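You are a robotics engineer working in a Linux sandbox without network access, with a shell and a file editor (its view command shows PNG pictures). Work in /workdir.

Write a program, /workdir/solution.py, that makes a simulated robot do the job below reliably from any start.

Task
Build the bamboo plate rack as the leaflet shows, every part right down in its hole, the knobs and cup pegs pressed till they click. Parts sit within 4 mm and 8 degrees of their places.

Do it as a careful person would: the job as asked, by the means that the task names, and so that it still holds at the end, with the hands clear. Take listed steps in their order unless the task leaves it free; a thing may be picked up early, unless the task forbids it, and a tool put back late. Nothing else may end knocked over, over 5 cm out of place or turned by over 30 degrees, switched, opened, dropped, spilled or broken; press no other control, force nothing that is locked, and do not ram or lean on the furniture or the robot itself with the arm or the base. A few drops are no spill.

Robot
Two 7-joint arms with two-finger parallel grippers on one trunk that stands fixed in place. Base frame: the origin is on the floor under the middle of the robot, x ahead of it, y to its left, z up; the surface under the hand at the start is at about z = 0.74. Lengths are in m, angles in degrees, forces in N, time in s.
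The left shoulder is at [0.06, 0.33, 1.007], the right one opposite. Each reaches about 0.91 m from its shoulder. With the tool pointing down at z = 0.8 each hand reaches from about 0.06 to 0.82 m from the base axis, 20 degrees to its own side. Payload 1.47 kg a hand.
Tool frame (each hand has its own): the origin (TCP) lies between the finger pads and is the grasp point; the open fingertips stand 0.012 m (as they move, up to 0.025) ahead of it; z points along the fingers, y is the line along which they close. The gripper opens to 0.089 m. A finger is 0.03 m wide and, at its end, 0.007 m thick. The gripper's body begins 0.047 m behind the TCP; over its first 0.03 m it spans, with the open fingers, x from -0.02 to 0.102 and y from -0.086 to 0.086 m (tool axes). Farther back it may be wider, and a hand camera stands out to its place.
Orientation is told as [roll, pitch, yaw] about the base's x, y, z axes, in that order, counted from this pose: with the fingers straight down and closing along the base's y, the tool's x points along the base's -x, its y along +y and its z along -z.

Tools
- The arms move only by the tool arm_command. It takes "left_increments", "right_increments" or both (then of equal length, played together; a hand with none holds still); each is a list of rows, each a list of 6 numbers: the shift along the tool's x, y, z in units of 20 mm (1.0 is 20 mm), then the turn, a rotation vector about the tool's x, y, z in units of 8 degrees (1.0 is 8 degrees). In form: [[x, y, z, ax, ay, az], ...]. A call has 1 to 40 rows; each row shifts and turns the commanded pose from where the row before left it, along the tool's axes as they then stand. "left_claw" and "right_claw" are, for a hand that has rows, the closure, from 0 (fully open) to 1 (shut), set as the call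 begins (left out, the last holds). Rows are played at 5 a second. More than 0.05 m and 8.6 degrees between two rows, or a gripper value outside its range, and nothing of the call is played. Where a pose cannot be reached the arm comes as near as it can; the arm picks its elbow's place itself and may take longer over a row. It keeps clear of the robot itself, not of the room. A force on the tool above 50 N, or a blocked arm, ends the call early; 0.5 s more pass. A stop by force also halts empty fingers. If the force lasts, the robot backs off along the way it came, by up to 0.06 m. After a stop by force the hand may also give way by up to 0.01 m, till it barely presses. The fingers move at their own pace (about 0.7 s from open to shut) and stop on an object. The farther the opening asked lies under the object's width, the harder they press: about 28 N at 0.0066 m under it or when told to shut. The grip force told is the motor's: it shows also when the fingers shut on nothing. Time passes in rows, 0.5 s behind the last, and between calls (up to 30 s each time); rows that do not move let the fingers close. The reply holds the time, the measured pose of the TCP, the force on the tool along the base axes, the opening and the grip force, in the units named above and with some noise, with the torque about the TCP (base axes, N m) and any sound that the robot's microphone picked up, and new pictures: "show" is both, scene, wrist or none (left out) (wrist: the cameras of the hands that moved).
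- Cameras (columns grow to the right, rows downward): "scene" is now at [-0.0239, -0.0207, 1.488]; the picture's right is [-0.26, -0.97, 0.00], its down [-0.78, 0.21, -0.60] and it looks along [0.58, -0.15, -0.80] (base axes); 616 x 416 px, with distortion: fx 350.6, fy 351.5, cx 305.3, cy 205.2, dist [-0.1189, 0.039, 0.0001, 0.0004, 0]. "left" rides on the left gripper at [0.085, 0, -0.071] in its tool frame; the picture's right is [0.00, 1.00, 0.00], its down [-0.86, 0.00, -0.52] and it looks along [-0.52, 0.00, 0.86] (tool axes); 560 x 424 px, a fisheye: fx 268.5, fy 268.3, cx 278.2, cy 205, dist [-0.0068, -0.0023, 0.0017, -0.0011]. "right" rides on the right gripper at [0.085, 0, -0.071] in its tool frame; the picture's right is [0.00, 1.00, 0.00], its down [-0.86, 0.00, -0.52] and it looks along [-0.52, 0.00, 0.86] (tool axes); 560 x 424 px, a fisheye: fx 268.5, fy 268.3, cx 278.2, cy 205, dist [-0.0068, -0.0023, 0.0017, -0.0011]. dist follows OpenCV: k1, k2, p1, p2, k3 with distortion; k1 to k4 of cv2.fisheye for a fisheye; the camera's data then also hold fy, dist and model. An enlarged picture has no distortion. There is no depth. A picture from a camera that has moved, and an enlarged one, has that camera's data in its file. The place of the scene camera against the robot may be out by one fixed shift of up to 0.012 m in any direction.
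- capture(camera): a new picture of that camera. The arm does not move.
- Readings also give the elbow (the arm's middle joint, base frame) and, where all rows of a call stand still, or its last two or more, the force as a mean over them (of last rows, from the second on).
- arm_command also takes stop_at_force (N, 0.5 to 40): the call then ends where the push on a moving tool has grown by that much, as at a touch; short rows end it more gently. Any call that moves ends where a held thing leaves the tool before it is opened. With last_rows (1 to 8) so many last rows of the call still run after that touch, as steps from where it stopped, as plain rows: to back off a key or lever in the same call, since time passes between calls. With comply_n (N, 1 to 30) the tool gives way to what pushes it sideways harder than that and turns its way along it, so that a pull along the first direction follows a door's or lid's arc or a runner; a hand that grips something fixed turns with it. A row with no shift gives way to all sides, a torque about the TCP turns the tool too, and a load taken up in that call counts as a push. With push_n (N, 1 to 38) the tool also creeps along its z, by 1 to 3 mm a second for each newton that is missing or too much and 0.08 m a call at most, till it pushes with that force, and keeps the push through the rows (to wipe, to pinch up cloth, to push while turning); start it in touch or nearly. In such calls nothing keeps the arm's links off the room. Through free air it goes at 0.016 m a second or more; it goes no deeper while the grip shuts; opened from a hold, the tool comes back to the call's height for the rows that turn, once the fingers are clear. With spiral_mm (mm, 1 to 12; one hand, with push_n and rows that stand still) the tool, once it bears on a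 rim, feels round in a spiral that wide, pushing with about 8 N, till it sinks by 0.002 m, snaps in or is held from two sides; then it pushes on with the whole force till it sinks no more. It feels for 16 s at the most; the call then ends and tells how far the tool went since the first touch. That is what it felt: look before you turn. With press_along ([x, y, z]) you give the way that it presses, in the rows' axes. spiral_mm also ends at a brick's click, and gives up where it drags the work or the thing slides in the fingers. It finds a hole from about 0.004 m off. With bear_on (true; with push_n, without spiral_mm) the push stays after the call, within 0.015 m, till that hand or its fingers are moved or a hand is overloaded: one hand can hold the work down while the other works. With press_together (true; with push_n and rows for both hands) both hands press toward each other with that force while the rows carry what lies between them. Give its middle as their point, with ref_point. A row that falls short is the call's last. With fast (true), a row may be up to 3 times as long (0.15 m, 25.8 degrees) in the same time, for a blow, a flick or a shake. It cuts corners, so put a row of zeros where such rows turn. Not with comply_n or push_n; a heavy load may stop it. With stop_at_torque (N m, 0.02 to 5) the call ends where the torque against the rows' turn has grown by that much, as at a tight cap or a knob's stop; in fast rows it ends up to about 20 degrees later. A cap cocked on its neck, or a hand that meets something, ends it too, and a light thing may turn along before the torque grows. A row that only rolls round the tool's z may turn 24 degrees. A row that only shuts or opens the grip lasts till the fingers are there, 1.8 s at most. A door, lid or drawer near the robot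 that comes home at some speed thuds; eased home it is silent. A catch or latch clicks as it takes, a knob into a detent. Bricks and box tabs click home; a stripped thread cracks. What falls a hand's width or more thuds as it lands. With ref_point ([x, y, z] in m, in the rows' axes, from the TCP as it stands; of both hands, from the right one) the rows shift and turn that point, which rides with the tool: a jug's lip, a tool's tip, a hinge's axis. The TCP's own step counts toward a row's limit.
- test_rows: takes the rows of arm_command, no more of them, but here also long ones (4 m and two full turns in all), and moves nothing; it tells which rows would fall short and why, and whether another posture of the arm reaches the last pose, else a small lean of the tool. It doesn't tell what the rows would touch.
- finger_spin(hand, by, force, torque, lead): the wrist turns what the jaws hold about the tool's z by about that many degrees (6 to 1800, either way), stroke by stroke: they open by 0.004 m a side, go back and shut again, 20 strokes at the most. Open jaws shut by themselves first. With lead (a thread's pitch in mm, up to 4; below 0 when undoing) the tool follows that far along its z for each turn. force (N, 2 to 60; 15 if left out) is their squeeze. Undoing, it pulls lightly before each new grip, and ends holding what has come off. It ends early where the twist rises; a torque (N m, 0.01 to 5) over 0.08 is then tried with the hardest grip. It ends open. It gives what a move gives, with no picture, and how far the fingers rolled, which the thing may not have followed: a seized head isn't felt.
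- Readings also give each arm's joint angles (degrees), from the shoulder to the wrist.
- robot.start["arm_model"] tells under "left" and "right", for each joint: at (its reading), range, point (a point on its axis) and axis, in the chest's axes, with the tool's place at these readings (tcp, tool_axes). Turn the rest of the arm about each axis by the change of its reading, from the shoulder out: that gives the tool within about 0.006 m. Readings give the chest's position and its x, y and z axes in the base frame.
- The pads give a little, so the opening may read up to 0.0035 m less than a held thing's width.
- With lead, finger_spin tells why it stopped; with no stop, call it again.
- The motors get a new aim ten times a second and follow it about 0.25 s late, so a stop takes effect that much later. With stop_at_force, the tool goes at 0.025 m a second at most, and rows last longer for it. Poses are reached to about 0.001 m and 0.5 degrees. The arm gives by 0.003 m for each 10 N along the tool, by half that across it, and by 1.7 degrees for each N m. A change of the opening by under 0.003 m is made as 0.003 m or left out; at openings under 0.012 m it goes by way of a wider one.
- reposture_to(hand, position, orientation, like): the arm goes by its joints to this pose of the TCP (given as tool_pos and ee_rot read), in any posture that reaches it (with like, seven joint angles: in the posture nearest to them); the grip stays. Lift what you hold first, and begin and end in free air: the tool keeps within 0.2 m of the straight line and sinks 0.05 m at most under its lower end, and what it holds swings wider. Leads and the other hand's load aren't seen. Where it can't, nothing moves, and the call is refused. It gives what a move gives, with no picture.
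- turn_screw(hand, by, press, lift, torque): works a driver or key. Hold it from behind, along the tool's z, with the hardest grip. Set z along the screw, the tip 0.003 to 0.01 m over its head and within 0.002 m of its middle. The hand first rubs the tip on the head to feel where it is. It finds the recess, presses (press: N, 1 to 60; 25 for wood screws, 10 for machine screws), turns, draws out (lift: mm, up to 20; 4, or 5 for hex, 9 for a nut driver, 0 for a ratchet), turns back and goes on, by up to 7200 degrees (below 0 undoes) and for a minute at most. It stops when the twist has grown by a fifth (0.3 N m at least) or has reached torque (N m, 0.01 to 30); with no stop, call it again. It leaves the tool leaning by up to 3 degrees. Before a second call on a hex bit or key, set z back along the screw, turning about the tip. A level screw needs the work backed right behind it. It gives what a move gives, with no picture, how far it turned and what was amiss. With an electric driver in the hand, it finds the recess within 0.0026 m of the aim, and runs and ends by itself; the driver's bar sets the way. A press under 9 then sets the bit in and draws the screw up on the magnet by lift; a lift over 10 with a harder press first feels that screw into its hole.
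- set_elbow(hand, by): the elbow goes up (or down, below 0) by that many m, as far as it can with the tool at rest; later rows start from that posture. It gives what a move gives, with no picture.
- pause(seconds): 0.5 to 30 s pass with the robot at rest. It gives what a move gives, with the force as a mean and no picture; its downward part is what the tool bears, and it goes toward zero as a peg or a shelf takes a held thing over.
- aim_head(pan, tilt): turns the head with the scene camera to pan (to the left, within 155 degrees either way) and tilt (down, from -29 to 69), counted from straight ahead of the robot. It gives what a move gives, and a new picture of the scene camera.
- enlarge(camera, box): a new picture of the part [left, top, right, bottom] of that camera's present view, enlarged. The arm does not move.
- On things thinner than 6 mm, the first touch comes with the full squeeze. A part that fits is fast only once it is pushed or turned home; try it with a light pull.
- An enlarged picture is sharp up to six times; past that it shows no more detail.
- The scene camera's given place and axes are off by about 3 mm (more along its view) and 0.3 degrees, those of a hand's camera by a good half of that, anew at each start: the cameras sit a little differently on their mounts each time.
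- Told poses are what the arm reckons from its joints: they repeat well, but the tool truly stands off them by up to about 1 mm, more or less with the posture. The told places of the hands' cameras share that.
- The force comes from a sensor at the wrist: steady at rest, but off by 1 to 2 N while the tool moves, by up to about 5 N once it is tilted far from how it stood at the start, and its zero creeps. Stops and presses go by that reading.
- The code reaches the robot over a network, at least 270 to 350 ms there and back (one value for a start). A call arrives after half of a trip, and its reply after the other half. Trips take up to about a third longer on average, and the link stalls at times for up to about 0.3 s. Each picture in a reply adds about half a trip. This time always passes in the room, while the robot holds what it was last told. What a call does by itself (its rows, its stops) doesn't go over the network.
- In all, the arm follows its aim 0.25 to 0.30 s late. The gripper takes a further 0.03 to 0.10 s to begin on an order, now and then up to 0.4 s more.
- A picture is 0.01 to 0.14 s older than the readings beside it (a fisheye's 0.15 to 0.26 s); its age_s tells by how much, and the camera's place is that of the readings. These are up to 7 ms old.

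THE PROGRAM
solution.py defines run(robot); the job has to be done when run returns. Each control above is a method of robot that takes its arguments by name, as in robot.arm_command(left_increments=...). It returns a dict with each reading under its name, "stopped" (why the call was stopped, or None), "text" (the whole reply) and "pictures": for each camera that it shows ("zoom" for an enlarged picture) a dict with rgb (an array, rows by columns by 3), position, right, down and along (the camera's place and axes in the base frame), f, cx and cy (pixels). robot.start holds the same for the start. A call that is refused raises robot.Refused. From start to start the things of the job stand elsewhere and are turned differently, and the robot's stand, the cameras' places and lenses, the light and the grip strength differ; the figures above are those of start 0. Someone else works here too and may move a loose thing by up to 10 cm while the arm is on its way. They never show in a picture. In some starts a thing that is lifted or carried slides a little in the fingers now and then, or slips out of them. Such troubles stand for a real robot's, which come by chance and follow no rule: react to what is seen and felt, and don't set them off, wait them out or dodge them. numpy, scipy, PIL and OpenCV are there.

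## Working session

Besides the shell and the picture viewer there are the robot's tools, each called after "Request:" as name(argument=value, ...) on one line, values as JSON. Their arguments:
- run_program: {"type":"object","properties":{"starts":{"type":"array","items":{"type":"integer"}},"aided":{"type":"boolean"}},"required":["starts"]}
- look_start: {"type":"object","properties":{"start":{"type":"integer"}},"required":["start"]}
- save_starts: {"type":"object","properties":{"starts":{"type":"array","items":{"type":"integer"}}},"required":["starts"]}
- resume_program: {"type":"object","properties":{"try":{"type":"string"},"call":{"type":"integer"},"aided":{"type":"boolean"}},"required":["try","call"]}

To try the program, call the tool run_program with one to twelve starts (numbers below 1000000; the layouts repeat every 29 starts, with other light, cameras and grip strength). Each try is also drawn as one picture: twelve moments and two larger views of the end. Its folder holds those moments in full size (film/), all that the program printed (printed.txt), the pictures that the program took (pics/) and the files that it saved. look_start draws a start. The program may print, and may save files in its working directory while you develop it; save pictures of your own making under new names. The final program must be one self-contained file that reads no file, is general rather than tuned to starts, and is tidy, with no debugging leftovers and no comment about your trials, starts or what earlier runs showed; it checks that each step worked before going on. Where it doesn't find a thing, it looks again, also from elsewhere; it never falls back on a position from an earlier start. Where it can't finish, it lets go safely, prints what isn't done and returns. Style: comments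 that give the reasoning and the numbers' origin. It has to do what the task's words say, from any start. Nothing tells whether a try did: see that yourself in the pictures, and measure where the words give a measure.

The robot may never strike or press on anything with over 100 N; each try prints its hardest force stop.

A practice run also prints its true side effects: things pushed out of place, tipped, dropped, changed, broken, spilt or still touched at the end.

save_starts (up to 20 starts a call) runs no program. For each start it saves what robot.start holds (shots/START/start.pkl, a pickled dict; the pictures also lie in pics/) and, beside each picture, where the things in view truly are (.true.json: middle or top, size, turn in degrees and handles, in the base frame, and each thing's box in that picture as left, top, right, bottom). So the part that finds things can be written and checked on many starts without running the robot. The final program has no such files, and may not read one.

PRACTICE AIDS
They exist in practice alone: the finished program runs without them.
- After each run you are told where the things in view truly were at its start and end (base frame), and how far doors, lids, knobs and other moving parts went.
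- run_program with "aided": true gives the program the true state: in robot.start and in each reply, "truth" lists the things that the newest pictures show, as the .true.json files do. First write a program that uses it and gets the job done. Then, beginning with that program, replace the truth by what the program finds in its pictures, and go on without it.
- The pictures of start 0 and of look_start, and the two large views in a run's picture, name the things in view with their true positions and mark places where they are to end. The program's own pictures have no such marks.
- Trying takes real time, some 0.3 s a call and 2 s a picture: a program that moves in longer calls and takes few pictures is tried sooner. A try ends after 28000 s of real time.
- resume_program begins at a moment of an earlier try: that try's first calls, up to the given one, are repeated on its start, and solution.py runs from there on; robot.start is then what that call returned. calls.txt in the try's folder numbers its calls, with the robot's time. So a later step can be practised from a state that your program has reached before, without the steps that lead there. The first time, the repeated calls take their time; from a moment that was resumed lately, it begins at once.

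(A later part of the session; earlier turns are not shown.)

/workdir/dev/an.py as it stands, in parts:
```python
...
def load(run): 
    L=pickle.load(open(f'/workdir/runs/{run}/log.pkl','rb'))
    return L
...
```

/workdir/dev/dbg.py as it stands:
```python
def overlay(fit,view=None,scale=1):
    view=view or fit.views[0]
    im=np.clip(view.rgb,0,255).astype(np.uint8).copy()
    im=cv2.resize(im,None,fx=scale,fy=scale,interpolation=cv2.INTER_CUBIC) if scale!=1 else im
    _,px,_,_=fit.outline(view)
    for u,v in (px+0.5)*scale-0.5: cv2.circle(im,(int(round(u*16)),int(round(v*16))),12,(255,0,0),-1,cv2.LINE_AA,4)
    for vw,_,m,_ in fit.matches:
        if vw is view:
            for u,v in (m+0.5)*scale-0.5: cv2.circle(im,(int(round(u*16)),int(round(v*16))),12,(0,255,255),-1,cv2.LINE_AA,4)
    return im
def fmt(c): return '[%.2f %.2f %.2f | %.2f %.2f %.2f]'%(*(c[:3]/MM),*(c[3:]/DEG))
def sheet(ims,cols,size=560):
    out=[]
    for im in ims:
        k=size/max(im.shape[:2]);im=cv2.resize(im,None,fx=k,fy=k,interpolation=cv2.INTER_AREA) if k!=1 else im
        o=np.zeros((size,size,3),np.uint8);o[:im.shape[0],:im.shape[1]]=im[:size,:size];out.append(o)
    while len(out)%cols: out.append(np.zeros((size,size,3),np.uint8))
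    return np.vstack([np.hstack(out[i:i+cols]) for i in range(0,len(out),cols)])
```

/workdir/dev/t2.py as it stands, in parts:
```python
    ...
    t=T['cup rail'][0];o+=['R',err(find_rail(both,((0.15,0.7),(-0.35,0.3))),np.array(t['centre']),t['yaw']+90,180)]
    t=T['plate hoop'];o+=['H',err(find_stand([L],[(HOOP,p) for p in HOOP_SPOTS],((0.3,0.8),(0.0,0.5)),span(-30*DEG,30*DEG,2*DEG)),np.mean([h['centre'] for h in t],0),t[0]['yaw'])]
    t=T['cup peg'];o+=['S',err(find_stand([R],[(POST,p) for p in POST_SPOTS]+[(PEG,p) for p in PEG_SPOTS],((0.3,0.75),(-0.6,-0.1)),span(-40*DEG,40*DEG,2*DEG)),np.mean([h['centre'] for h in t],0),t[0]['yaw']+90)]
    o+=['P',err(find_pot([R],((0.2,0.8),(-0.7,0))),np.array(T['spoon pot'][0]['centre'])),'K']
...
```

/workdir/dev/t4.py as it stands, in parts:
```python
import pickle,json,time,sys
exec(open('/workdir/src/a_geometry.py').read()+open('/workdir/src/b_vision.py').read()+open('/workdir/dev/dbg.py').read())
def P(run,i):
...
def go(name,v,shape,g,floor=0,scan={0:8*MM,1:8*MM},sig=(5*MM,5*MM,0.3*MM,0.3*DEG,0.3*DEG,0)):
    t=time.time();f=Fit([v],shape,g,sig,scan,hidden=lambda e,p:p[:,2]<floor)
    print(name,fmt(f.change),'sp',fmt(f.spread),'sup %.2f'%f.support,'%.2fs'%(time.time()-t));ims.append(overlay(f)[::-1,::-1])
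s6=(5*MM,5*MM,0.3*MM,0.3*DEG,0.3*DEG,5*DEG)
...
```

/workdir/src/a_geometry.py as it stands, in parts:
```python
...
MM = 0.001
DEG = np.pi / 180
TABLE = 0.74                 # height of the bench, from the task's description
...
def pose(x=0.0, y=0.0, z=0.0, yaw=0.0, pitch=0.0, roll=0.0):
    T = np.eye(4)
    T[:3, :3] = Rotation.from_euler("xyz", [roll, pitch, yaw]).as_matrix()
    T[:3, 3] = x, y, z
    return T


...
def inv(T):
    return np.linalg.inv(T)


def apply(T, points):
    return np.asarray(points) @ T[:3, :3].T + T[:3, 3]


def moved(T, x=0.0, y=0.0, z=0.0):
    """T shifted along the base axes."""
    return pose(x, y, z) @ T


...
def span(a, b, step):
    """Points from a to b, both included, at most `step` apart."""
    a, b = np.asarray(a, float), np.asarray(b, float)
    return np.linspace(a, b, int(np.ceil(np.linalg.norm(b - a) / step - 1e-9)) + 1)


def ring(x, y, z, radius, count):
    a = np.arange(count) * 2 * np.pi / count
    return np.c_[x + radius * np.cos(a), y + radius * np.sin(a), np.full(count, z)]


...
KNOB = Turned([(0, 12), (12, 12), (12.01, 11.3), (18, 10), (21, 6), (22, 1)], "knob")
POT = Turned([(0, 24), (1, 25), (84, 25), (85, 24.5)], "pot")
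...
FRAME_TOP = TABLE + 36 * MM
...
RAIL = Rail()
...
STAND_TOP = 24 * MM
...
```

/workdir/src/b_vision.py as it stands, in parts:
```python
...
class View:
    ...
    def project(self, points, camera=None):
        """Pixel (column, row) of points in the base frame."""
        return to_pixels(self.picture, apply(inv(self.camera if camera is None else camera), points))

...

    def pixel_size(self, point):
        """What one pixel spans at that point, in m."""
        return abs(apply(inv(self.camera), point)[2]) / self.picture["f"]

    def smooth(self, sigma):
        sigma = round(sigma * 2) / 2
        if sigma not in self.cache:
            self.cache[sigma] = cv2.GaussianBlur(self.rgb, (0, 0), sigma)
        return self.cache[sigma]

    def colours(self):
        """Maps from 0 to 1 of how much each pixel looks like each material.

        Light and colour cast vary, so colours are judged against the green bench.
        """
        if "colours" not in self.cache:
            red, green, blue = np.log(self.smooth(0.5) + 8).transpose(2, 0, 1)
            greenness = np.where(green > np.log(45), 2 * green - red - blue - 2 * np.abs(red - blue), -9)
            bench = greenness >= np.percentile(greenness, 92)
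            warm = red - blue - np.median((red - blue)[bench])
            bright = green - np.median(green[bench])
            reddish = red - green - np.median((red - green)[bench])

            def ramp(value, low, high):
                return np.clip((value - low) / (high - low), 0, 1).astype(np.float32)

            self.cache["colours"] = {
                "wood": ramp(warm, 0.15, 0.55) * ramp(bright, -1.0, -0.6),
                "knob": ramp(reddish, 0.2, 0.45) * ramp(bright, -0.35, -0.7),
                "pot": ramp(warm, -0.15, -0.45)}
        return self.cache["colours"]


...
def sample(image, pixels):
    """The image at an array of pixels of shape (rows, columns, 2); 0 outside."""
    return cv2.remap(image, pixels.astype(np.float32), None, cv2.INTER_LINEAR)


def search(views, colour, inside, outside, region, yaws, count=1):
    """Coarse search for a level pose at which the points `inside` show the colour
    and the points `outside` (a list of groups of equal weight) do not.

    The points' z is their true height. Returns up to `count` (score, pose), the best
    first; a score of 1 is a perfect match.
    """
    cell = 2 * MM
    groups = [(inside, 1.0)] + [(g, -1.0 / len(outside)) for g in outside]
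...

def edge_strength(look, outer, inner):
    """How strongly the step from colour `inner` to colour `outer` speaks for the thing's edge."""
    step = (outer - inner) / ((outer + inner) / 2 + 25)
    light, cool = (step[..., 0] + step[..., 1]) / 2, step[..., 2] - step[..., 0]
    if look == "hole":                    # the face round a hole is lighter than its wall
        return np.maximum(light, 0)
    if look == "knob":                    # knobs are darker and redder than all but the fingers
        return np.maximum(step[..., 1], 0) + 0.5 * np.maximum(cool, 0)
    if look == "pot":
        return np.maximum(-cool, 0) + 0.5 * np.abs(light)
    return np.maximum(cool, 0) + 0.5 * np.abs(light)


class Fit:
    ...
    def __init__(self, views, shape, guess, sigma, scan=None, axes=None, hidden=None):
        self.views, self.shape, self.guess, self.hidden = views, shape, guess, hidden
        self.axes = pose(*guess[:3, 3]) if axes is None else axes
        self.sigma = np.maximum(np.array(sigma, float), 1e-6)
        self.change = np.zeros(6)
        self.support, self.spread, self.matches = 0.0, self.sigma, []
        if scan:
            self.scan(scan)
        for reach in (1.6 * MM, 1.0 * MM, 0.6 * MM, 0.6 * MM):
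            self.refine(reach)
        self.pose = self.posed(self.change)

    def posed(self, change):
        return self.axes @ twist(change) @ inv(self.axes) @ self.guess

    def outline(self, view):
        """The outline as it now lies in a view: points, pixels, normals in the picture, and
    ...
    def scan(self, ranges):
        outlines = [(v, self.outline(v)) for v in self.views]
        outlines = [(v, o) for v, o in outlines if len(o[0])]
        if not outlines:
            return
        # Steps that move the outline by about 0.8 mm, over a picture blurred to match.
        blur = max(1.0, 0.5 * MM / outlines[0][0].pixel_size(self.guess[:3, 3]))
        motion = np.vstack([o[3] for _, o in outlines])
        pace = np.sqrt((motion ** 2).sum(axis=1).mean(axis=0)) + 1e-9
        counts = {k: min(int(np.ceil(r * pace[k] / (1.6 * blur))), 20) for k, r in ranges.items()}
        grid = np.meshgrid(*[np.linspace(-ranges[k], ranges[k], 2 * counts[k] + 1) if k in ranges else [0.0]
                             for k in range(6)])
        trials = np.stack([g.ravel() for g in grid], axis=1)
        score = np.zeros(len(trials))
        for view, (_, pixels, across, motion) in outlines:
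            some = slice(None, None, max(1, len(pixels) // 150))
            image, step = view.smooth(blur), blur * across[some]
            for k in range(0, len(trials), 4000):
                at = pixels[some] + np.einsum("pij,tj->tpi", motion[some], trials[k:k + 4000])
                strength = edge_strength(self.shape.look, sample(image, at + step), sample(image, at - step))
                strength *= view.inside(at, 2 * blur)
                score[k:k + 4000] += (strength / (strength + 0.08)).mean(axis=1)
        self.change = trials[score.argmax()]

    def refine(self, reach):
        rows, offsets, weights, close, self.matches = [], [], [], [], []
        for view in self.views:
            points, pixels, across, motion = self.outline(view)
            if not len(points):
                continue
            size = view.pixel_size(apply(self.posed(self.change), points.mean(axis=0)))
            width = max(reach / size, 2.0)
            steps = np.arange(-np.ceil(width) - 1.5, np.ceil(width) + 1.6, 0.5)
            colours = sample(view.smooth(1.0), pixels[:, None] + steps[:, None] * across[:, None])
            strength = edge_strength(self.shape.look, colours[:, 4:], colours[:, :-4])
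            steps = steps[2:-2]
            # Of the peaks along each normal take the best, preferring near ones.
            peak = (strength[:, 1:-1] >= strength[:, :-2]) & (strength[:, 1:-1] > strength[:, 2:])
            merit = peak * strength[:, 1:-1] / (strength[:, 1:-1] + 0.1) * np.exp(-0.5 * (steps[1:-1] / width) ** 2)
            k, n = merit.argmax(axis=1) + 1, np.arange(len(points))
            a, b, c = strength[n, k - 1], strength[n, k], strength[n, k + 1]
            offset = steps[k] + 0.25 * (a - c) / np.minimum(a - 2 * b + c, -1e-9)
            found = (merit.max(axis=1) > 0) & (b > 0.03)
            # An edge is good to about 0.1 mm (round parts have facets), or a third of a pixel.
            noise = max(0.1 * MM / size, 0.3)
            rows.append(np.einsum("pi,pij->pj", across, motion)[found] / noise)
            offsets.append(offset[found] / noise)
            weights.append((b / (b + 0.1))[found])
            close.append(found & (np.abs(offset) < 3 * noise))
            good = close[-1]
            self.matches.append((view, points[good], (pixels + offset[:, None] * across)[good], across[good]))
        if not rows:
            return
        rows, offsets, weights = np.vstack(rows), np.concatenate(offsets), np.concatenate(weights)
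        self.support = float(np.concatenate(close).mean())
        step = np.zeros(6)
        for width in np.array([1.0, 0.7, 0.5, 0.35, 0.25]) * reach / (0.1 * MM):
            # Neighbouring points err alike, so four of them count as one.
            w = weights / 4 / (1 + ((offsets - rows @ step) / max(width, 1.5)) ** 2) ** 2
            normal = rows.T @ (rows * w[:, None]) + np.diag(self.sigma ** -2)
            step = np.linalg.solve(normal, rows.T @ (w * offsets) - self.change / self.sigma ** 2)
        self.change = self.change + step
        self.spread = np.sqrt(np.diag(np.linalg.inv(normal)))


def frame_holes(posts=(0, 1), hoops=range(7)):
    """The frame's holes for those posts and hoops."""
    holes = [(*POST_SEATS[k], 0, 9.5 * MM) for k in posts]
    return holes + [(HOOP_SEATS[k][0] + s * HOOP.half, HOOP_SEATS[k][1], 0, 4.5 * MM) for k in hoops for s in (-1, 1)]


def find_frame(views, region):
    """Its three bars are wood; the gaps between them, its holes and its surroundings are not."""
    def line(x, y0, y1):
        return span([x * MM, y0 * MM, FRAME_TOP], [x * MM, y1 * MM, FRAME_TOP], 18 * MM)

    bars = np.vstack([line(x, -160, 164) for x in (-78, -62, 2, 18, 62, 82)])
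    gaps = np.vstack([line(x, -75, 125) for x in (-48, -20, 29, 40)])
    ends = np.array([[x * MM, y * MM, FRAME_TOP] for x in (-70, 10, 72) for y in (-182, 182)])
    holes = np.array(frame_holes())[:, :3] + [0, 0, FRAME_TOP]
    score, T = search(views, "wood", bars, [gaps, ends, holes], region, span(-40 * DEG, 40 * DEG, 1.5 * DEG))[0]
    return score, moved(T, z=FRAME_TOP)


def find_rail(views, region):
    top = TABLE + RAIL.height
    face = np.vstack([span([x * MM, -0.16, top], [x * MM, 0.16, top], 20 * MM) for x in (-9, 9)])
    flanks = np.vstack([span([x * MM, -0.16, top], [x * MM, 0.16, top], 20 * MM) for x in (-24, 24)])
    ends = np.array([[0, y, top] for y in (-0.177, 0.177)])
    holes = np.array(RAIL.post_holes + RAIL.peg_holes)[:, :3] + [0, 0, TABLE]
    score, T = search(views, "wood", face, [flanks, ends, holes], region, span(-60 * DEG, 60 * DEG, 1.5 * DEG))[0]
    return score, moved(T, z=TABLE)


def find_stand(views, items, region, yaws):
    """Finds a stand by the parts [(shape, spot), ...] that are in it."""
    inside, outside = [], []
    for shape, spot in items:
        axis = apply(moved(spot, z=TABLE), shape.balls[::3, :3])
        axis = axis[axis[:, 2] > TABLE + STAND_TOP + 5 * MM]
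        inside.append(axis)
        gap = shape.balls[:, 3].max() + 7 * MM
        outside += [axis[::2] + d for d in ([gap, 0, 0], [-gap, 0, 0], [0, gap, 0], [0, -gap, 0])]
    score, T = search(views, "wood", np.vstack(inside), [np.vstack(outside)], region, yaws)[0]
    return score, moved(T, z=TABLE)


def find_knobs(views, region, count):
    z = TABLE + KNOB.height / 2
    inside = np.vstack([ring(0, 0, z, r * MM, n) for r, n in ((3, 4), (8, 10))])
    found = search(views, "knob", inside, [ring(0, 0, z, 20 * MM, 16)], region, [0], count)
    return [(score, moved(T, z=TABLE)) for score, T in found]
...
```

View /workdir/v/a.png

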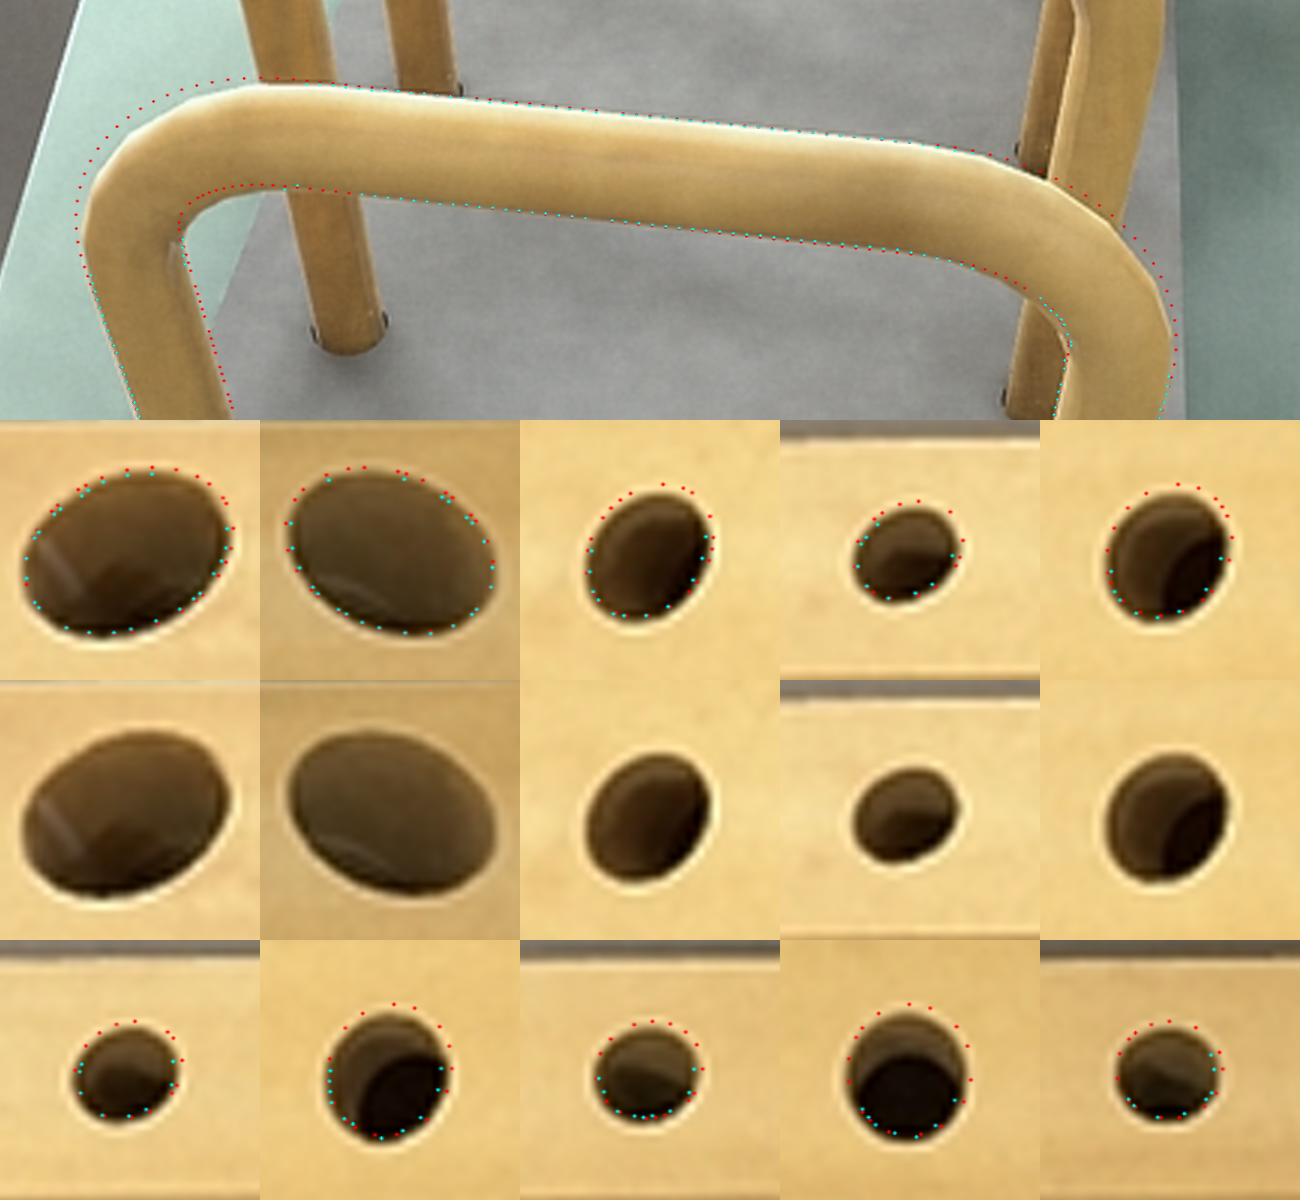

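```bash
cd /workdir && cut -c1-170 runs/005_start0/printed.txt | head -70; python3 -c "
import pickle,numpy as np
for s in range(20):
    d=pickle.load(open(f'shots/{s}/start.pkl','rb'));print(s,d['left_tool_pos'],d['left_ee_rot'][2],d['right_tool_pos'],d['right_ee_rot'][2],d['chest position'])
print(d['arm_model']['left']['range'])
"
```

```text
 t 1.9 left [0.3494, 0.3505, 1.0494]  [0.0, 0.0, 39.9] F [-0.2, 0.1, 0.1] w 0.0887 0.2 J [2.9, -37.6, -5.0, 136.1, -3.1, 81.3, -140.7] 
 t 8.7 right [0.4202, -0.3003, 1.0501]  [0.1, 0.0, -30.1] F [-0.1, 0.0, 0.4] w 0.0887 0.1 J [14.4, -23.2, -8.0, 125.8, -3.1, 77.2, -142.2] 
 t 11.2 right [0.5712, -0.2429, 0.9259] err [ 0.   0.1 -0.1] [0.0, 0.2, -10.1] F [-0.2, -0.4, 0.1] w 0.0887 0.0 J [17.1, 11.7, -8.0, 109.6, 1.9, 59.1, -161.6] 
       ["right joints allow a turn about the tool's z of: [360.0, -10.0]"]
[ 0.57331766 -0.24290477  0.776     ] 0.84991264
 t 14.2 right [0.5709, -0.2431, 0.9258] err [-0.3 -0.1 -0.2] [0.0, 0.2, -50.0] F [0.2, -0.1, 0.2] w 0.0887 0.0 J [19.5, 11.7, -10.7, 109.7, 2.7, 59.0, -122.4] 
       ["right joints allow a turn about the tool's z of: [330.0, -50.0]"]
[ 0.57301302 -0.24456675  0.776     ] 0.8486962
 t 17.0 right [0.5711, -0.2432, 0.926] err [-0.1 -0.2  0. ] [0.0, 0.2, -90.0] F [0.1, 0.0, 0.0] w 0.0887 0.0 J [22.1, 11.7, -13.4, 109.8, 3.4, 58.9, -82.8] 
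       ["right joints allow a turn about the tool's z of: [290.0, -90.0]"]
[ 0.57188604 -0.24566132  0.776     ] 0.84717333
 t 20.1 right [0.5999, -0.3554, 0.9496] err [-0.1 -0.4 -0.4] [-0.1, 0.1, -19.9] F [-0.1, 0.1, 0.3] w 0.0405 0.1 J [10.1, 14.7, -14.2, 101.7, 3.9, 64.2, -165.4] 
       ["right joints allow a turn about the tool's z of: [360.0, -10.0]"]
 t 22.2 right [0.5996, -0.3554, 0.8481] err [-0.4 -0.4  0.1] [-0.2, 0.1, -20.1] F [0.1, 0.2, 0.5] w 0.0405 0.0 J [8.6, 21.8, -12.3, 109.5, 5.8, 49.5, -166.5] 
       ["right joints allow a turn about the tool's z of: [360.0, -10.0]"]
 t 24.6 right [0.5995, -0.3553, 0.8482] err [-0.5 -0.3  0.2] [-0.2, 0.1, -20.1] F [0.0, 0.4, 0.6] w 0.018 27.9 J [8.6, 21.8, -12.3, 109.6, 5.8, 49.4, -166.5] 
       ["right joints allow a turn about the tool's z of: [360.0, -10.0]"]
 t 27.4 right [0.5992, -0.3553, 0.9001] err [-0.8 -0.3  0.1] [-0.2, 0.1, -20.1] F [-0.2, 0.1, -0.2] w 0.018 27.5 J [8.6, 17.4, -12.4, 106.4, 4.2, 56.8, -165.4] 
       ["right joints allow a turn about the tool's z of: [360.0, -10.0]"]
 t 30.2 right [0.5724, -0.2425, 0.9002] err [-0.9  0.4  0.2] [0.0, -0.1, -9.9] F [-0.3, 0.4, 0.2] w 0.018 27.5 J [15.3, 13.4, -6.1, 111.7, 1.7, 54.9, -161.6] 
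       ["right joints allow a turn about the tool's z of: [360.0, -10.0]"]
above 0 t 32.1 right [0.5728, -0.243, 0.8829] err [-0.5 -0.1 -0.1] [0.2, -0.1, -10.1] F [-0.1, 0.1, -0.1] w 0.018 27.6 J [15.1, 14.7, -5.9, 112.9, 2.0, 52.3, -161.7] 
       ["right joints allow a turn about the tool's z of: [360.0, -10.0]"]
in t 34.2 right [0.5733, -0.243, 0.8782] err [-0.  -0.1 28.2] [0.2, -0.1, -10.1] F [-0.2, 0.1, 0.4] w 0.018 28.2 J [14.9, 15.2, -5.7, 113.2, 2.1, 51.5, -161.7] stopped in
       ["right joints allow a turn about the tool's z of: [360.0, -10.0]", "stopped in row 4 (right hand): the force on the tool changed by as much as was asked; the comm
 t 35.5 right [0.5734, -0.243, 0.8782]  [0.2, -0.1, -10.1] F [-0.3, 0.1, 0.6] w 0.018 28.3 J [14.9, 15.2, -5.7, 113.1, 2.1, 51.6, -161.8] 
out t 36.8 right [0.5728, -0.243, 0.8904] err [-0.5  0.   0.4] [0.2, -0.1, -10.1] F [-0.1, -0.1, 0.4] w 0.018 28.0 J [14.9, 14.1, -5.7, 112.5, 1.9, 53.3, -161.6] 
       ["right joints allow a turn about the tool's z of: [360.0, -10.0]"]
above 0.001 t 38.2 right [0.5731, -0.2421, 0.8827] err [-0.2 -0.2 -0.3] [0.2, -0.1, -10.1] F [-0.1, -0.1, 0.2] w 0.018 28.4 J [14.9, 14.9, -5.6, 112.8, 2.0, 52.3, -161.6]
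       ["right joints allow a turn about the tool's z of: [360.0, -10.0]"]
in t 39.8 right [0.5736, -0.242, 0.8782] err [ 0.3 -0.1 28.2] [0.2, -0.1, -10.1] F [0.1, -0.1, 0.2] w 0.018 27.5 J [14.8, 15.2, -5.4, 113.1, 2.0, 51.6, -161.6] stopped in
       ["right joints allow a turn about the tool's z of: [360.0, -10.0]", "stopped in row 3 (right hand): the force on the tool changed by as much as was asked; the comm
 t 41.1 right [0.5737, -0.2419, 0.8782]  [0.2, -0.1, -10.1] F [-0.1, 0.0, 0.5] w 0.018 27.7 J [14.8, 15.3, -5.4, 113.0, 2.0, 51.6, -161.6] 
out t 42.4 right [0.5734, -0.242, 0.8903] err [-0.2  0.   0.3] [0.2, -0.1, -10.1] F [-0.1, 0.1, -0.2] w 0.018 27.5 J [14.7, 14.3, -5.4, 112.3, 1.8, 53.4, -161.5] 
       ["right joints allow a turn about the tool's z of: [360.0, -10.0]"]
above 0.002 t 43.8 right [0.5728, -0.2408, 0.8829] err [-0.5  0.1 -0.1] [0.2, -0.1, -10.1] F [-0.4, -0.1, -0.2] w 0.018 28.3 J [14.7, 14.8, -5.2, 112.9, 1.8, 52.3, -161.3
       ["right joints allow a turn about the tool's z of: [360.0, -10.0]"]
in t 45.4 right [0.5734, -0.2408, 0.8782] err [ 0.1  0.1 28.2] [0.2, -0.1, -10.1] F [-0.4, 0.0, 0.0] w 0.018 27.7 J [14.6, 15.2, -5.1, 113.1, 1.8, 51.6, -161.3] stopped i
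       ["right joints allow a turn about the tool's z of: [360.0, -10.0]", "stopped in row 4 (right hand): the force on the tool changed by as much as was asked; the comm
 t 46.8 right [0.5734, -0.2407, 0.8782]  [0.2, -0.1, -10.1] F [-0.5, -0.1, 0.2] w 0.018 28.3 J [14.6, 15.3, -5.1, 113.0, 1.9, 51.6, -161.4] 
out t 48.0 right [0.5726, -0.2408, 0.8899] err [-0.8  0.  -0.1] [0.2, -0.1, -10.1] F [-0.1, 0.0, 0.0] w 0.018 27.6 J [14.5, 14.2, -5.0, 112.4, 1.7, 53.3, -161.2] 
       ["right joints allow a turn about the tool's z of: [360.0, -10.0]"]
above 0.003 t 49.5 right [0.5728, -0.2397, 0.8826] err [-0.5  0.2 -0.4] [0.2, -0.1, -10.1] F [-0.4, 0.2, 0.2] w 0.018 27.3 J [14.5, 14.8, -4.9, 112.8, 1.7, 52.3, -161.2] 
       ["right joints allow a turn about the tool's z of: [360.0, -10.0]"]
in t 51.0 right [0.5729, -0.2398, 0.8782] err [-0.4  0.1 28.2] [0.2, -0.1, -10.1] F [-0.6, 0.2, 0.2] w 0.018 27.9 J [14.4, 15.2, -4.8, 113.1, 1.8, 51.6, -161.2] stopped i
       ["right joints allow a turn about the tool's z of: [360.0, -10.0]", "stopped in row 3 (right hand): the force on the tool changed by as much as was asked; the comm
 t 52.3 right [0.5729, -0.2398, 0.8782]  [0.2, -0.1, -10.1] F [-0.5, 0.2, 0.3] w 0.018 27.4 J [14.4, 15.2, -4.8, 113.1, 1.8, 51.6, -161.2] 
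out t 53.6 right [0.573, -0.2399, 0.8902] err [ 0.1 -0.1  0.2] [0.2, -0.1, -10.1] F [0.0, 0.0, -0.1] w 0.018 28.0 J [14.3, 14.2, -4.7, 112.3, 1.6, 53.3, -161.1] 
       ["right joints allow a turn about the tool's z of: [360.0, -10.0]"]
above -0.001 t 55.1 right [0.5731, -0.2442, 0.8829] err [-0.2 -0.3 -0.1] [0.2, -0.1, -10.1] F [0.3, 0.5, -0.1] w 0.018 28.0 J [14.0, 14.7, -4.8, 113.0, 1.7, 52.3, -161.6]
       ["right joints allow a turn about the tool's z of: [360.0, -10.0]"]
in t 57.5 right [0.5729, -0.244, 0.8603] err [-0.4 -0.1 10.3] [0.2, -0.1, -10.1] F [0.0, 0.4, 0.5] w 0.018 28.6 J [13.7, 16.6, -4.5, 114.3, 1.9, 48.9, -161.7] stopped in 
       ["right joints allow a turn about the tool's z of: [360.0, -20.0]", "stopped in row 8 (right hand): the force on the tool changed by as much as was asked; the comm
 t 58.9 right [0.573, -0.244, 0.8603]  [0.2, -0.1, -10.1] F [-0.2, 0.3, 0.6] w 0.018 28.1 J [13.7, 16.7, -4.5, 114.3, 1.9, 49.0, -161.7] 
out t 60.3 right [0.5726, -0.244, 0.89] err [-0.3  0.   0. ] [0.2, -0.1, -10.1] F [-0.1, 0.4, 0.0] w 0.018 28.1 J [13.5, 14.1, -4.3, 112.5, 1.5, 53.3, -161.4] 
       ["right joints allow a turn about the tool's z of: [360.0, -10.0]"]
above -0.002 t 61.8 right [0.574, -0.2454, 0.8832] err [ 0.7 -0.5  0.2] [0.2, -0.1, -10.1] F [0.1, 0.3, -0.3] w 0.018 28.2 J [13.4, 14.8, -4.3, 112.8, 1.5, 52.3, -161.6] 
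       ["right joints allow a turn about the tool's z of: [360.0, -10.0]"]
in t 64.3 right [0.5738, -0.2439, 0.8603] err [ 0.5  1.  10.3] [0.1, 0.0, -10.1] F [0.1, 0.7, 0.7] w 0.018 28.3 J [13.2, 16.8, -3.9, 114.1, 1.6, 49.1, -161.5] stopped in 
       ["right joints allow a turn about the tool's z of: [360.0, -20.0]", "stopped in row 8 (right hand): the force on the tool changed by as much as was asked; the comm
 t 65.6 right [0.5736, -0.2442, 0.8603]  [0.2, 0.0, -10.0] F [0.6, 1.9, 0.1] w 0.018 28.1 J [13.1, 16.7, -3.9, 114.2, 1.8, 49.0, -161.8] 
out t 67.1 right [0.5739, -0.2454, 0.8902] err [ 0.1 -1.5  0.2] [-0.1, 0.0, -10.1] F [0.1, 0.2, 0.1] w 0.018 27.2 J [13.0, 14.3, -3.9, 112.2, 1.1, 53.6, -161.3] 
       ["right joints allow a turn about the tool's z of: [360.0, -10.0]"]
above -0.003 t 68.6 right [0.573, -0.247, 0.8825] err [-0.3 -1.1 -0.5] [-0.1, 0.0, -10.1] F [-0.2, 0.3, 0.0] w 0.018 28.2 J [12.8, 14.7, -3.8, 112.9, 1.2, 52.4, -161.6] 
       ["right joints allow a turn about the tool's z of: [360.0, -10.0]"]
in t 70.1 right [0.5736, -0.2472, 0.8782] err [ 0.3 -1.3 28.2] [-0.1, 0.0, -10.1] F [-0.1, 0.0, -0.1] w 0.018 27.9 J [12.7, 15.2, -3.7, 113.1, 1.2, 51.7, -161.6] stopped 
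       ["right joints allow a turn about the tool's z of: [360.0, -10.0]", "stopped in row 3 (right hand): the force on the tool changed by as much as was asked; the comm
 t 71.4 right [0.5736, -0.2471, 0.8782]  [-0.1, 0.0, -10.1] F [-0.1, -0.1, 0.2] w 0.018 27.9 J [12.7, 15.2, -3.7, 113.1, 1.2, 51.8, -161.6] 
out t 72.7 right [0.5734, -0.2472, 0.8903] err [-0.2  0.   0.3] [0.0, 0.0, -10.1] F [-0.5, 0.4, -0.1] w 0.018 27.5 J [12.6, 14.2, -3.7, 112.3, 1.0, 53.5, -161.5] 
       ["right joints allow a turn about the tool's z of: [360.0, -10.0]"]
0 [0.4627, 0.0144, 1.0826] 0.1 [0.4511, -0.388, 1.0862] 0.0 [-0.0001, -0.0, 1.007]
1 [0.4429, 0.1327, 1.0504] 0.0 [0.4154, -0.2041, 1.0791] 0.1 [0.0001, 0.0002, 1.0069]
2 [0.4623, 0.0248, 1.0124] 0.0 [0.413, -0.404, 1.0346] 0.1 [-0.0001, -0.0, 1.0068]
3 [0.4716, 0.6415, 1.02] 0.0 [0.4085, -0.2163, 1.0366] 0.0 [0.0001, 0.0003, 1.007]
4 [0.456, 0.0807, 1.0186] 0.0 [0.4419, -0.3625, 1.0819] 0.0 [0.0, -0.0, 1.007]
5 [0.4402, 0.1431, 1.0411] 0.1 [0.4451, -0.2555, 1.0864] 0.0 [-0.0, 0.0001, 1.007]
6 [0.3806, 0.5701, 1.0853] 0.0 [0.403, -0.2269, 1.034] 0.1 [0.0001, -0.0003, 1.0071]
7 [0.4171, 0.2006, 1.071] -0.1 [0.4477, -0.2188, 1.0906] 0.0 [0.0001, 0.0001, 1.0071]
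8 [0.4395, 0.1449, 1.0215] 0.0 [0.3778, -0.2671, 1.0812] 0.0 [-0.0001, -0.0001, 1.0072]
9 [0.3774, 0.1043, 1.0619] 0.0 [0.4646, -0.2637, 1.026] 0.0 [0.0002, -0.0, 1.0069]
10 [0.4083, 0.2173, 1.0591] 0.0 [0.4072, -0.2198, 1.0687] 0.0 [-0.0002, -0.0, 1.007]
11 [0.4283, 0.1733, 1.0624] -0.1 [0.3935, -0.2443, 1.0981] 0.3 [0.0001, 0.0002, 1.0069]
12 [0.4608, 0.0438, 1.0062] 0.0 [0.3909, -0.3107, 1.0643] 0.0 [-0.0003, 0.0002, 1.0071]
13 [0.4769, 0.6339, 0.9918] 0.0 [0.4191, -0.1959, 1.0343] 0.1 [-0.0001, -0.0002, 1.0071]
14 [0.5333, 0.0215, 1.0416] 0.2 [0.4074, -0.286, 1.0983] 0.2 [0.0001, -0.0001, 1.0071]
15 [0.4338, 0.1612, 1.0185] 0.1 [0.4238, -0.1858, 1.0502] 0.0 [-0.0, 0.0, 1.007]
16 [0.4348, 0.1591, 1.0369] 0.2 [0.3959, -0.2387, 1.0874] 0.1 [0.0001, 0.0, 1.007]
17 [0.3761, 0.1095, 1.0842] 0.1 [0.4092, -0.3433, 1.0435] 0.1 [-0.0, -0.0001, 1.0071]
18 [0.4351, 0.1583, 0.9921] 0.0 [0.4082, -0.219, 1.0327] 0.0 [0.0001, 0.0001, 1.0069]
19 [0.4202, 0.1938, 1.055] 0.0 [0.4317, -0.1652, 1.0432] 0.2 [0.0, 0.0001, 1.007]
[[-175.0, 175.0], [-116.0, 118.0], [-175.0, 175.0], [-3.0, 181.0], [-175.0, 175.0], [-95.0, 178.0], [-175.0, 175.0]]
```

```bash
cd /workdir && python3 - <<'E'
import re
p='src/b_vision.py';s=open(p).read()
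s=s.replace('''            reddish = red - green - np.median((red - green)[bench])
''','''            reddish = red - green - np.median((red - green)[bench])
''')
s=s.replace('''                "pot": ramp(warm, -0.15, -0.45)}''','''                "pot": ramp(warm, -0.15, -0.45),
                "clutter": np.maximum(ramp(reddish, 0.08, 0.2), ramp(warm, -0.15, -0.3))}''')
a=s.index('def search(');b=s.index('def edge_strength')
s=s[:a]+'''def search(views, groups, region, yaws, count=1):
    """Coarse search for a level pose at which each of the groups (colour, points, weight)
    shows its colour, or doesn't if its weight is below 0.

    The points' z is their true height. Returns up to `count` (score, pose), the best
    first; a score of 1 is a perfect match.
    """
    cell = 2 * MM
    points = np.vstack([g for _, g, _ in groups])
    weights = np.concatenate([np.full(len(g), w / len(g), np.float32) for _, g, w in groups])
    keys = [(colour, round(z / (2 * cell)) * 2 * cell) for colour, g, _ in groups for z in g[:, 2]]
    pad = int(np.hypot(points[:, 0], points[:, 1]).max() / cell) + 2
    (x0, x1), (y0, y1) = region
    nx, ny = int((x1 - x0) / cell) + 1, int((y1 - y0) / cell) + 1
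    X, Y = np.meshgrid(x0 + cell * np.arange(-pad, nx + pad), y0 + cell * np.arange(-pad, ny + pad), indexing="ij")
    layers = {}                           # the pictures laid onto each level, averaged
    for colour, z in set(keys):
        pixels = [v.project(np.stack([X, Y, np.full_like(X, z)], axis=-1)) for v in views]
        seen = [v.shows(p) for v, p in zip(views, pixels)]
        total = sum(sample(v.colours()[colour], p) * s for v, p, s in zip(views, pixels, seen))
        layers[colour, z] = (total / np.maximum(sum(seen), 1)).astype(np.float32)
    best, best_yaw = np.full((nx, ny), -9, np.float32), np.zeros((nx, ny))
    for yaw in yaws:
        cells = np.round(apply(pose(yaw=yaw), points)[:, :2] / cell).astype(int) + pad
        score = np.zeros((nx, ny), np.float32)
        for (i, j), key, weight in zip(cells, keys, weights):
            score += weight * layers[key][i:i + nx, j:j + ny]
        best_yaw[score > best] = yaw
        best = np.maximum(best, score)
    best = cv2.GaussianBlur(best, (0, 0), 0.7)
    found = []
    for _ in range(count):
        i, j = np.unravel_index(best.argmax(), best.shape)
        found.append((float(best[i, j]), pose(x0 + i * cell, y0 + j * cell, TABLE, best_yaw[i, j])))
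        best[max(i - 10, 0):i + 11, max(j - 10, 0):j + 11] = -9
    return found


'''+s[b:]
s=s.replace('''def edge_strength(look, outer, inner):
    """How strongly the step from colour `inner` to colour `outer` speaks for the thing's edge."""
    step = (outer - inner) / ((outer + inner) / 2 + 25)
''','''def edge_strength(look, outer, inner, level):
    """How strongly the step from colour `inner` to `outer`, as a share of the colour `level`
    round there, speaks for the thing's edge."""
    step = (outer - inner) / (level + 25)
''')
s=s.replace('''                strength = edge_strength(self.shape.look, sample(image, at + step), sample(image, at - step))
''','''                outer, inner = sample(image, at + step), sample(image, at - step)
                strength = edge_strength(self.shape.look, outer, inner, (outer + inner) / 2)
''')
a=s.index('    def refine(self, reach):');b=s.index('def frame_holes')
s=s[:a]+'''    def refine(self, reach):
        rows, offsets, weights, edges = [], [], [], []
        for view in self.views:
            points, pixels, across, motion = self.outline(view)
            if not len(points):
                continue
            size = view.pixel_size(apply(self.posed(self.change), points.mean(axis=0)))
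            width = max(reach / size, 2.0)
            steps = np.arange(-np.ceil(width) - 1.5, np.ceil(width) + 1.6, 0.5)
            colours = sample(view.smooth(1.0), pixels[:, None] + steps[:, None] * across[:, None])
            strength = edge_strength(self.shape.look, colours[:, 4:], colours[:, :-4], colours.mean(axis=1)[:, None])
            steps = steps[2:-2]
            # Of the peaks along each normal take the best, preferring near ones.
            peak = (strength[:, 1:-1] >= strength[:, :-2]) & (strength[:, 1:-1] > strength[:, 2:])
            merit = peak * strength[:, 1:-1] / (strength[:, 1:-1] + 0.1) * np.exp(-0.5 * (steps[1:-1] / width) ** 2)
            k, n = merit.argmax(axis=1) + 1, np.arange(len(points))
            a, b, c = strength[n, k - 1], strength[n, k], strength[n, k + 1]
            offset = steps[k] + 0.25 * (a - c) / np.minimum(a - 2 * b + c, -1e-9)
            found = (merit.max(axis=1) > 0) & (b > 0.03)
            offset *= found
            # An edge is good to about 0.1 mm (round parts have facets), or a third of a pixel.
            # A seventh unknown swells the whole outline, for blur and for errors in the sizes.
            noise = max(0.1 * MM / size, 0.3)
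            rows.append(np.c_[np.einsum("pi,pij->pj", across, motion), np.full(len(points), 1 / size)] / noise)
            offsets.append(offset / noise)
            weights.append(found * b / (b + 0.1))
            edges.append((view, points, pixels + offset[:, None] * across, across))
        if not rows:
            return
        rows, offsets, weights = np.vstack(rows), np.concatenate(offsets), np.concatenate(weights)
        stiffness, step = np.r_[self.sigma, 0.2 * MM] ** -2, np.zeros(7)
        for width in np.array([1.4, 1.0, 0.7, 0.5, 0.35]) * reach / (0.1 * MM):
            # Neighbouring points err alike, so four of them count as one.
            w = weights / 4 / (1 + ((offsets - rows @ step) / width) ** 2) ** 2
            normal = rows.T @ (rows * w[:, None]) + np.diag(stiffness)
            step = np.linalg.solve(normal, rows.T @ (w * offsets) - np.r_[self.change, 0] * stiffness)
        self.change, self.swell = self.change + step[:6], step[6]
        self.spread = np.sqrt(np.diag(np.linalg.inv(normal)))[:6]
        close = (weights > 0) & (np.abs(offsets - rows @ step) < 3)
        self.support = float(close.mean())
        parts = np.split(close, np.cumsum([len(e[1]) for e in edges])[:-1])
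        self.matches = [(e[0], *(a[good] for a in e[1:])) for e, good in zip(edges, parts)]


'''+s[b:]
s=s.replace("self.support, self.spread, self.matches = 0.0, self.sigma, []","self.support, self.spread, self.swell, self.matches = 0.0, self.sigma, 0.0, []")
a=s.index('def find_frame')
s=s[:a]+'''def find_frame(views, region):
    """Its three bars are wood; the gaps between them, its holes and its surroundings are not."""
    def line(x, y0, y1):
        return span([x * MM, y0 * MM, FRAME_TOP], [x * MM, y1 * MM, FRAME_TOP], 18 * MM)

    bars = np.vstack([line(x, -160, 164) for x in (-78, -62, 2, 18, 62, 82)])
    gaps = np.vstack([line(x, -75, 125) for x in (-48, -20, 29, 40)])
    ends = np.array([[x * MM, y * MM, FRAME_TOP] for x in (-70, 10, 72) for y in (-182, 182)])
    holes = np.array(frame_holes())[:, :3] + [0, 0, FRAME_TOP]
    groups = [("wood", bars, 1)] + [("wood", g, -1 / 3) for g in (gaps, ends, holes)]
    score, T = search(views, groups, region, span(-45 * DEG, 45 * DEG, 1.5 * DEG))[0]
    return score, moved(T, z=FRAME_TOP - TABLE)


def find_rail(views, region):
    top = TABLE + RAIL.height
    face = np.vstack([span([x * MM, -0.16, top], [x * MM, 0.16, top], 20 * MM) for x in (-9, 9)])
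    flanks = np.vstack([span([x * MM, -0.16, top], [x * MM, 0.16, top], 20 * MM) for x in (-24, 24)])
    ends = np.array([[0, y, top] for y in (-0.177, 0.177)])
    holes = np.array(RAIL.post_holes + RAIL.peg_holes)[:, :3] + [0, 0, TABLE]
    groups = [("wood", face, 1)] + [("wood", g, -1 / 3) for g in (flanks, ends, holes)]
    return search(views, groups, region, span(-90 * DEG, 90 * DEG, 1.5 * DEG))[0]


def find_stand(views, items, region):
    """Finds a stand by the parts [(shape, spot), ...] that are in it."""
    inside, outside = [], []
    for shape, spot in items:
        axis = apply(moved(spot, z=TABLE), shape.balls[::3, :3])
        axis = axis[axis[:, 2] > TABLE + STAND_TOP + 5 * MM]
        inside.append(axis)
        gap = shape.balls[:, 3].max() + 7 * MM
        outside += [axis[::2] + d for d in ([gap, 0, 0], [-gap, 0, 0], [0, gap, 0], [0, -gap, 0])]
    groups = [("wood", np.vstack(inside), 1), ("wood", np.vstack(outside), -1)]
    return search(views, groups, region, span(-40 * DEG, 40 * DEG, 2 * DEG))[0]


def find_knobs(views, region, count):
    """Dark red spots of a knob's size with bare bench round them."""
    z = TABLE + KNOB.height / 2
    inside = np.vstack([ring(0, 0, z, r * MM, n) for r, n in ((3, 4), (8, 10))])
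    outside = ring(0, 0, z, 20 * MM, 16)
    return search(views, [("knob", inside, 1), ("knob", outside, -0.5), ("clutter", outside, -0.5)], region, [0], count)


def find_pot(views, region):
    """Goes by the upper half: the glossy lower half mirrors the bench."""
    top = TABLE + POT.height
    inside = np.vstack([ring(0, 0, z, 21 * MM, 12) for z in (top, top - 25 * MM)])
    return search(views, [("pot", inside, 1), ("pot", ring(0, 0, top, 31 * MM, 24), -1)], region, [0])[0]
'''
s=s.replace('''    def pixel_size(self, point):''','''    def shows(self, pixels):
        """Whether the room is seen there: in a hand's camera the gripper fills the picture's
        lower part, and the corners beyond 63 degrees are black."""
        if self.picture.get("model") != "fisheye":
            return self.inside(pixels, 0)
        u, v = pixels[..., 0] - self.picture["cx"], pixels[..., 1] - self.picture["cy"]
        fingers = (v > 35) & (np.abs(u) > 85) & (np.abs(u) < 100 + v)
        return self.inside(pixels, 0) & (np.hypot(u, v) < 285) & (v < 160) & ~fingers

    def pixel_size(self, point):''')
open(p,'w').write(s)
E
sed -i 's/,span(-30\*DEG,30\*DEG,2\*DEG))/)/; s/,span(-40\*DEG,40\*DEG,2\*DEG))/)/' dev/t2.py; python3 dev/t2.py; sed -i "s/'sup %.2f'%f.support/'sup %.2f swell %.2f'%(f.support,f.swell*1e3)/" dev/t4.py; python3 dev/t4.py
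```

```text
0 F 0.80(0,0,-1) R 0.91(0,0,-1) H 0.57(-1,-3,1) S 0.62(0,3,0) P 0.69(2,-3) K 0.72(0,0) 0.66(-1,-2) 0.21(170,182) 0.17(219,440) 1.4s
1 F 0.82(0,0,0) R 0.85(2,-1,-1) H 0.51(-1,0,0) S 0.78(-4,7,0) P 0.72(4,1) K 0.74(3,-1) 0.65(4,1) 0.21(265,59) 0.09(-15,73) 1.3s
2 F 0.74(0,-1,0) R 0.90(2,0,-1) H 0.54(0,-3,1) S 0.59(3,1,-4) P 0.73(4,-3) K 0.84(1,-1) 0.79(2,-2) 0.29(245,175) 0.17(312,390) 1.4s
3 F 0.64(-2,2,0) R 0.91(-3,4,0) H 0.45(-8,8,-2) S 0.45(-11,7,0) P 0.75(-2,1) K 0.81(-3,1) 0.71(-4,3) 0.20(197,61) 0.10(14,-323) 1.4s
4 F 0.66(0,-4,-1) R 0.79(-1,-4,0) H 0.59(1,-2,0) S 0.60(0,-3,-2) P 0.80(-1,-3) K 0.75(-2,-4) 0.71(-2,-4) 0.01(-66,32) 0.00(-222,-116) 1.3s
5 F 0.81(-3,1,0) R 0.89(-1,1,0) H 0.50(-3,2,1) S 0.67(-4,1,4) P 0.72(-2,2) K 0.74(-2,0) 0.66(-1,0) 0.15(266,70) 0.06(4,74) 1.4s
6 F 0.60(-3,-3,0) R 0.96(0,-3,1) H 0.45(-5,1,0) S 0.69(-6,3,2) P 0.65(-3,3) K 0.57(-1,0) 0.57(-2,-3) 0.03(-58,9) 0.01(210,9) 1.4s
7 F 0.80(0,0,0) R 0.91(0,-1,0) H 0.58(1,1,0) S 0.57(-10,3,-1) P 0.72(1,-1) K 0.55(1,3) 0.53(1,0) 0.13(9,-295) 0.09(71,-295) 1.3s
8 F 0.71(-2,-2,-1) R 0.79(1,-3,0) H 0.48(-4,-4,-1) S 0.69(-4,3,1) P 0.65(4,-3) K 0.69(2,-3) 0.61(2,-3) 0.03(14,89) 0.02(252,147) 1.4s
9 F 0.75(-1,-1,-1) R 0.89(3,0,0) H 0.49(-41,-8,1) S 0.85(-1,0,2) P 0.71(0,-1) K 0.44(0,0) 0.12(259,95) 0.00(-172,-268) 0.00(-172,-246) 1.5s
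10 F 0.55(-5,-1,0) R 0.76(-2,2,0) H 0.46(-3,-2,-1) S 0.54(4,1,4) P 0.77(-1,2) K 0.55(-3,3) 0.48(-2,1) 0.06(147,109) 0.02(3,-369) 1.3s
11 F 0.74(-1,-1,0) R 0.84(-1,0,0) H 0.57(-2,-3,0) S 0.84(-3,3,0) P 0.83(2,1) K 0.71(3,2) 0.55(2,-1) 0.08(286,37) 0.00(-4,155) 1.4s
12 F 0.71(-2,3,0) R 0.78(1,1,0) H 0.57(0,-1,1) S 0.77(-3,0,0) P 0.38(-3,-2) K 0.60(-1,1) 0.53(0,-2) 0.00(-81,-193) 0.00(-81,-155) 1.4s
13 F 0.59(2,2,0) R 0.92(1,1,0) H 0.38(-4,-2,0) S 0.61(-10,6,1) P 0.66(1,-2) K 0.80(-1,-1) 0.77(0,-1) 0.17(263,75) 0.03(-58,-231) 1.3s
14 F 0.65(0,-2,0) R 0.73(1,-1,-1) H 0.50(1,-5,0) S 0.58(-10,6,0) P 0.68(-1,-2) K 0.82(-5,-2) 0.81(-5,-1) 0.07(71,78) 0.02(-79,17) 1.4s
15 F 0.74(-2,0,0) R 0.78(2,-2,-1) H 0.49(-3,-1,0) S 0.76(-2,3,1) P 0.72(3,1) K 0.71(3,0) 0.70(3,1) 0.17(77,-363) 0.11(13,-343) 1.4s
16 F 0.80(-1,-1,-1) R 0.89(0,0,0) H 0.63(-1,-1,0) S 0.67(-2,4,0) P 0.87(0,1) K 0.65(-3,3) 0.43(0,0) 0.10(131,267) 0.05(8,58) 1.4s
17 F 0.57(-5,0,0) R 0.80(-4,-1,1) H 0.49(-6,-2,0) S 0.57(-16,-2,0) P 0.83(-3,-2) K 0.66(-6,-2) 0.63(-5,-2) 0.01(7,120) 0.00(-147,-156) 1.4s
18 F 0.70(-2,-3,0) R 0.83(1,-2,0) H 0.55(0,-6,1) S 0.72(-4,2,1) P 0.30(-63,25) K 0.75(0,-2) 0.71(1,-6) 0.13(233,-104) 0.04(60,-316) 1.4s
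19 F 0.74(-5,1,0) R 0.83(-2,-1,0) H 0.55(-2,-2,1) S 0.82(-12,8,-1) P 0.73(-1,4) K 0.54(-1,4) 0.47(-3,1) 0.13(55,-368) 0.08(123,-354) 1.3s
hoop [0.91 1.55 -0.84 | -0.44 -0.07 -0.68] sp [0.17 0.07 0.14 | 0.08 0.16 0.14] sup 0.83 swell -0.11 0.24s
peg [1.42 1.09 0.05 | -0.13 -0.06 -0.00] sp [0.42 0.15 0.30 | 0.12 0.28 0.00] sup 0.98 swell 0.09 0.03s
post [5.67 1.33 0.15 | -0.16 0.04 -0.00] sp [0.86 0.15 0.29 | 0.06 0.29 0.00] sup 0.78 swell 0.09 0.04s
knob [3.27 1.44 0.12 | 0.10 0.02 -0.00] sp [0.32 0.11 0.29 | 0.25 0.28 0.00] sup 0.87 swell 0.34 0.04s
pot [2.65 -1.95 0.10 | 0.66 0.27 -0.00] sp [0.14 0.13 0.29 | 0.10 0.10 0.00] sup 0.81 swell 0.30 0.03s
frame [0.61 0.87 -0.19 | -0.23 0.07 -0.30] sp [0.05 0.04 0.10 | 0.05 0.08 0.02] sup 1.00 swell -0.19 0.14s
rail [1.26 0.27 0.61 | 0.14 0.04 -0.54] sp [0.16 0.14 0.27 | 0.23 0.30 0.09] sup 0.74 swell -0.16 0.02s
post2 [0.00 0.00 0.00 | 0.00 0.00 0.00] sp [5.00 5.00 0.30 | 0.30 0.30 0.00] sup 0.00 swell 0.00 0.02s
post3 [0.94 0.26 -5.52 | -0.83 0.34 -0.00] sp [1.31 0.22 2.69 | 0.09 0.28 0.00] sup 0.73 swell 0.01 0.12s
```

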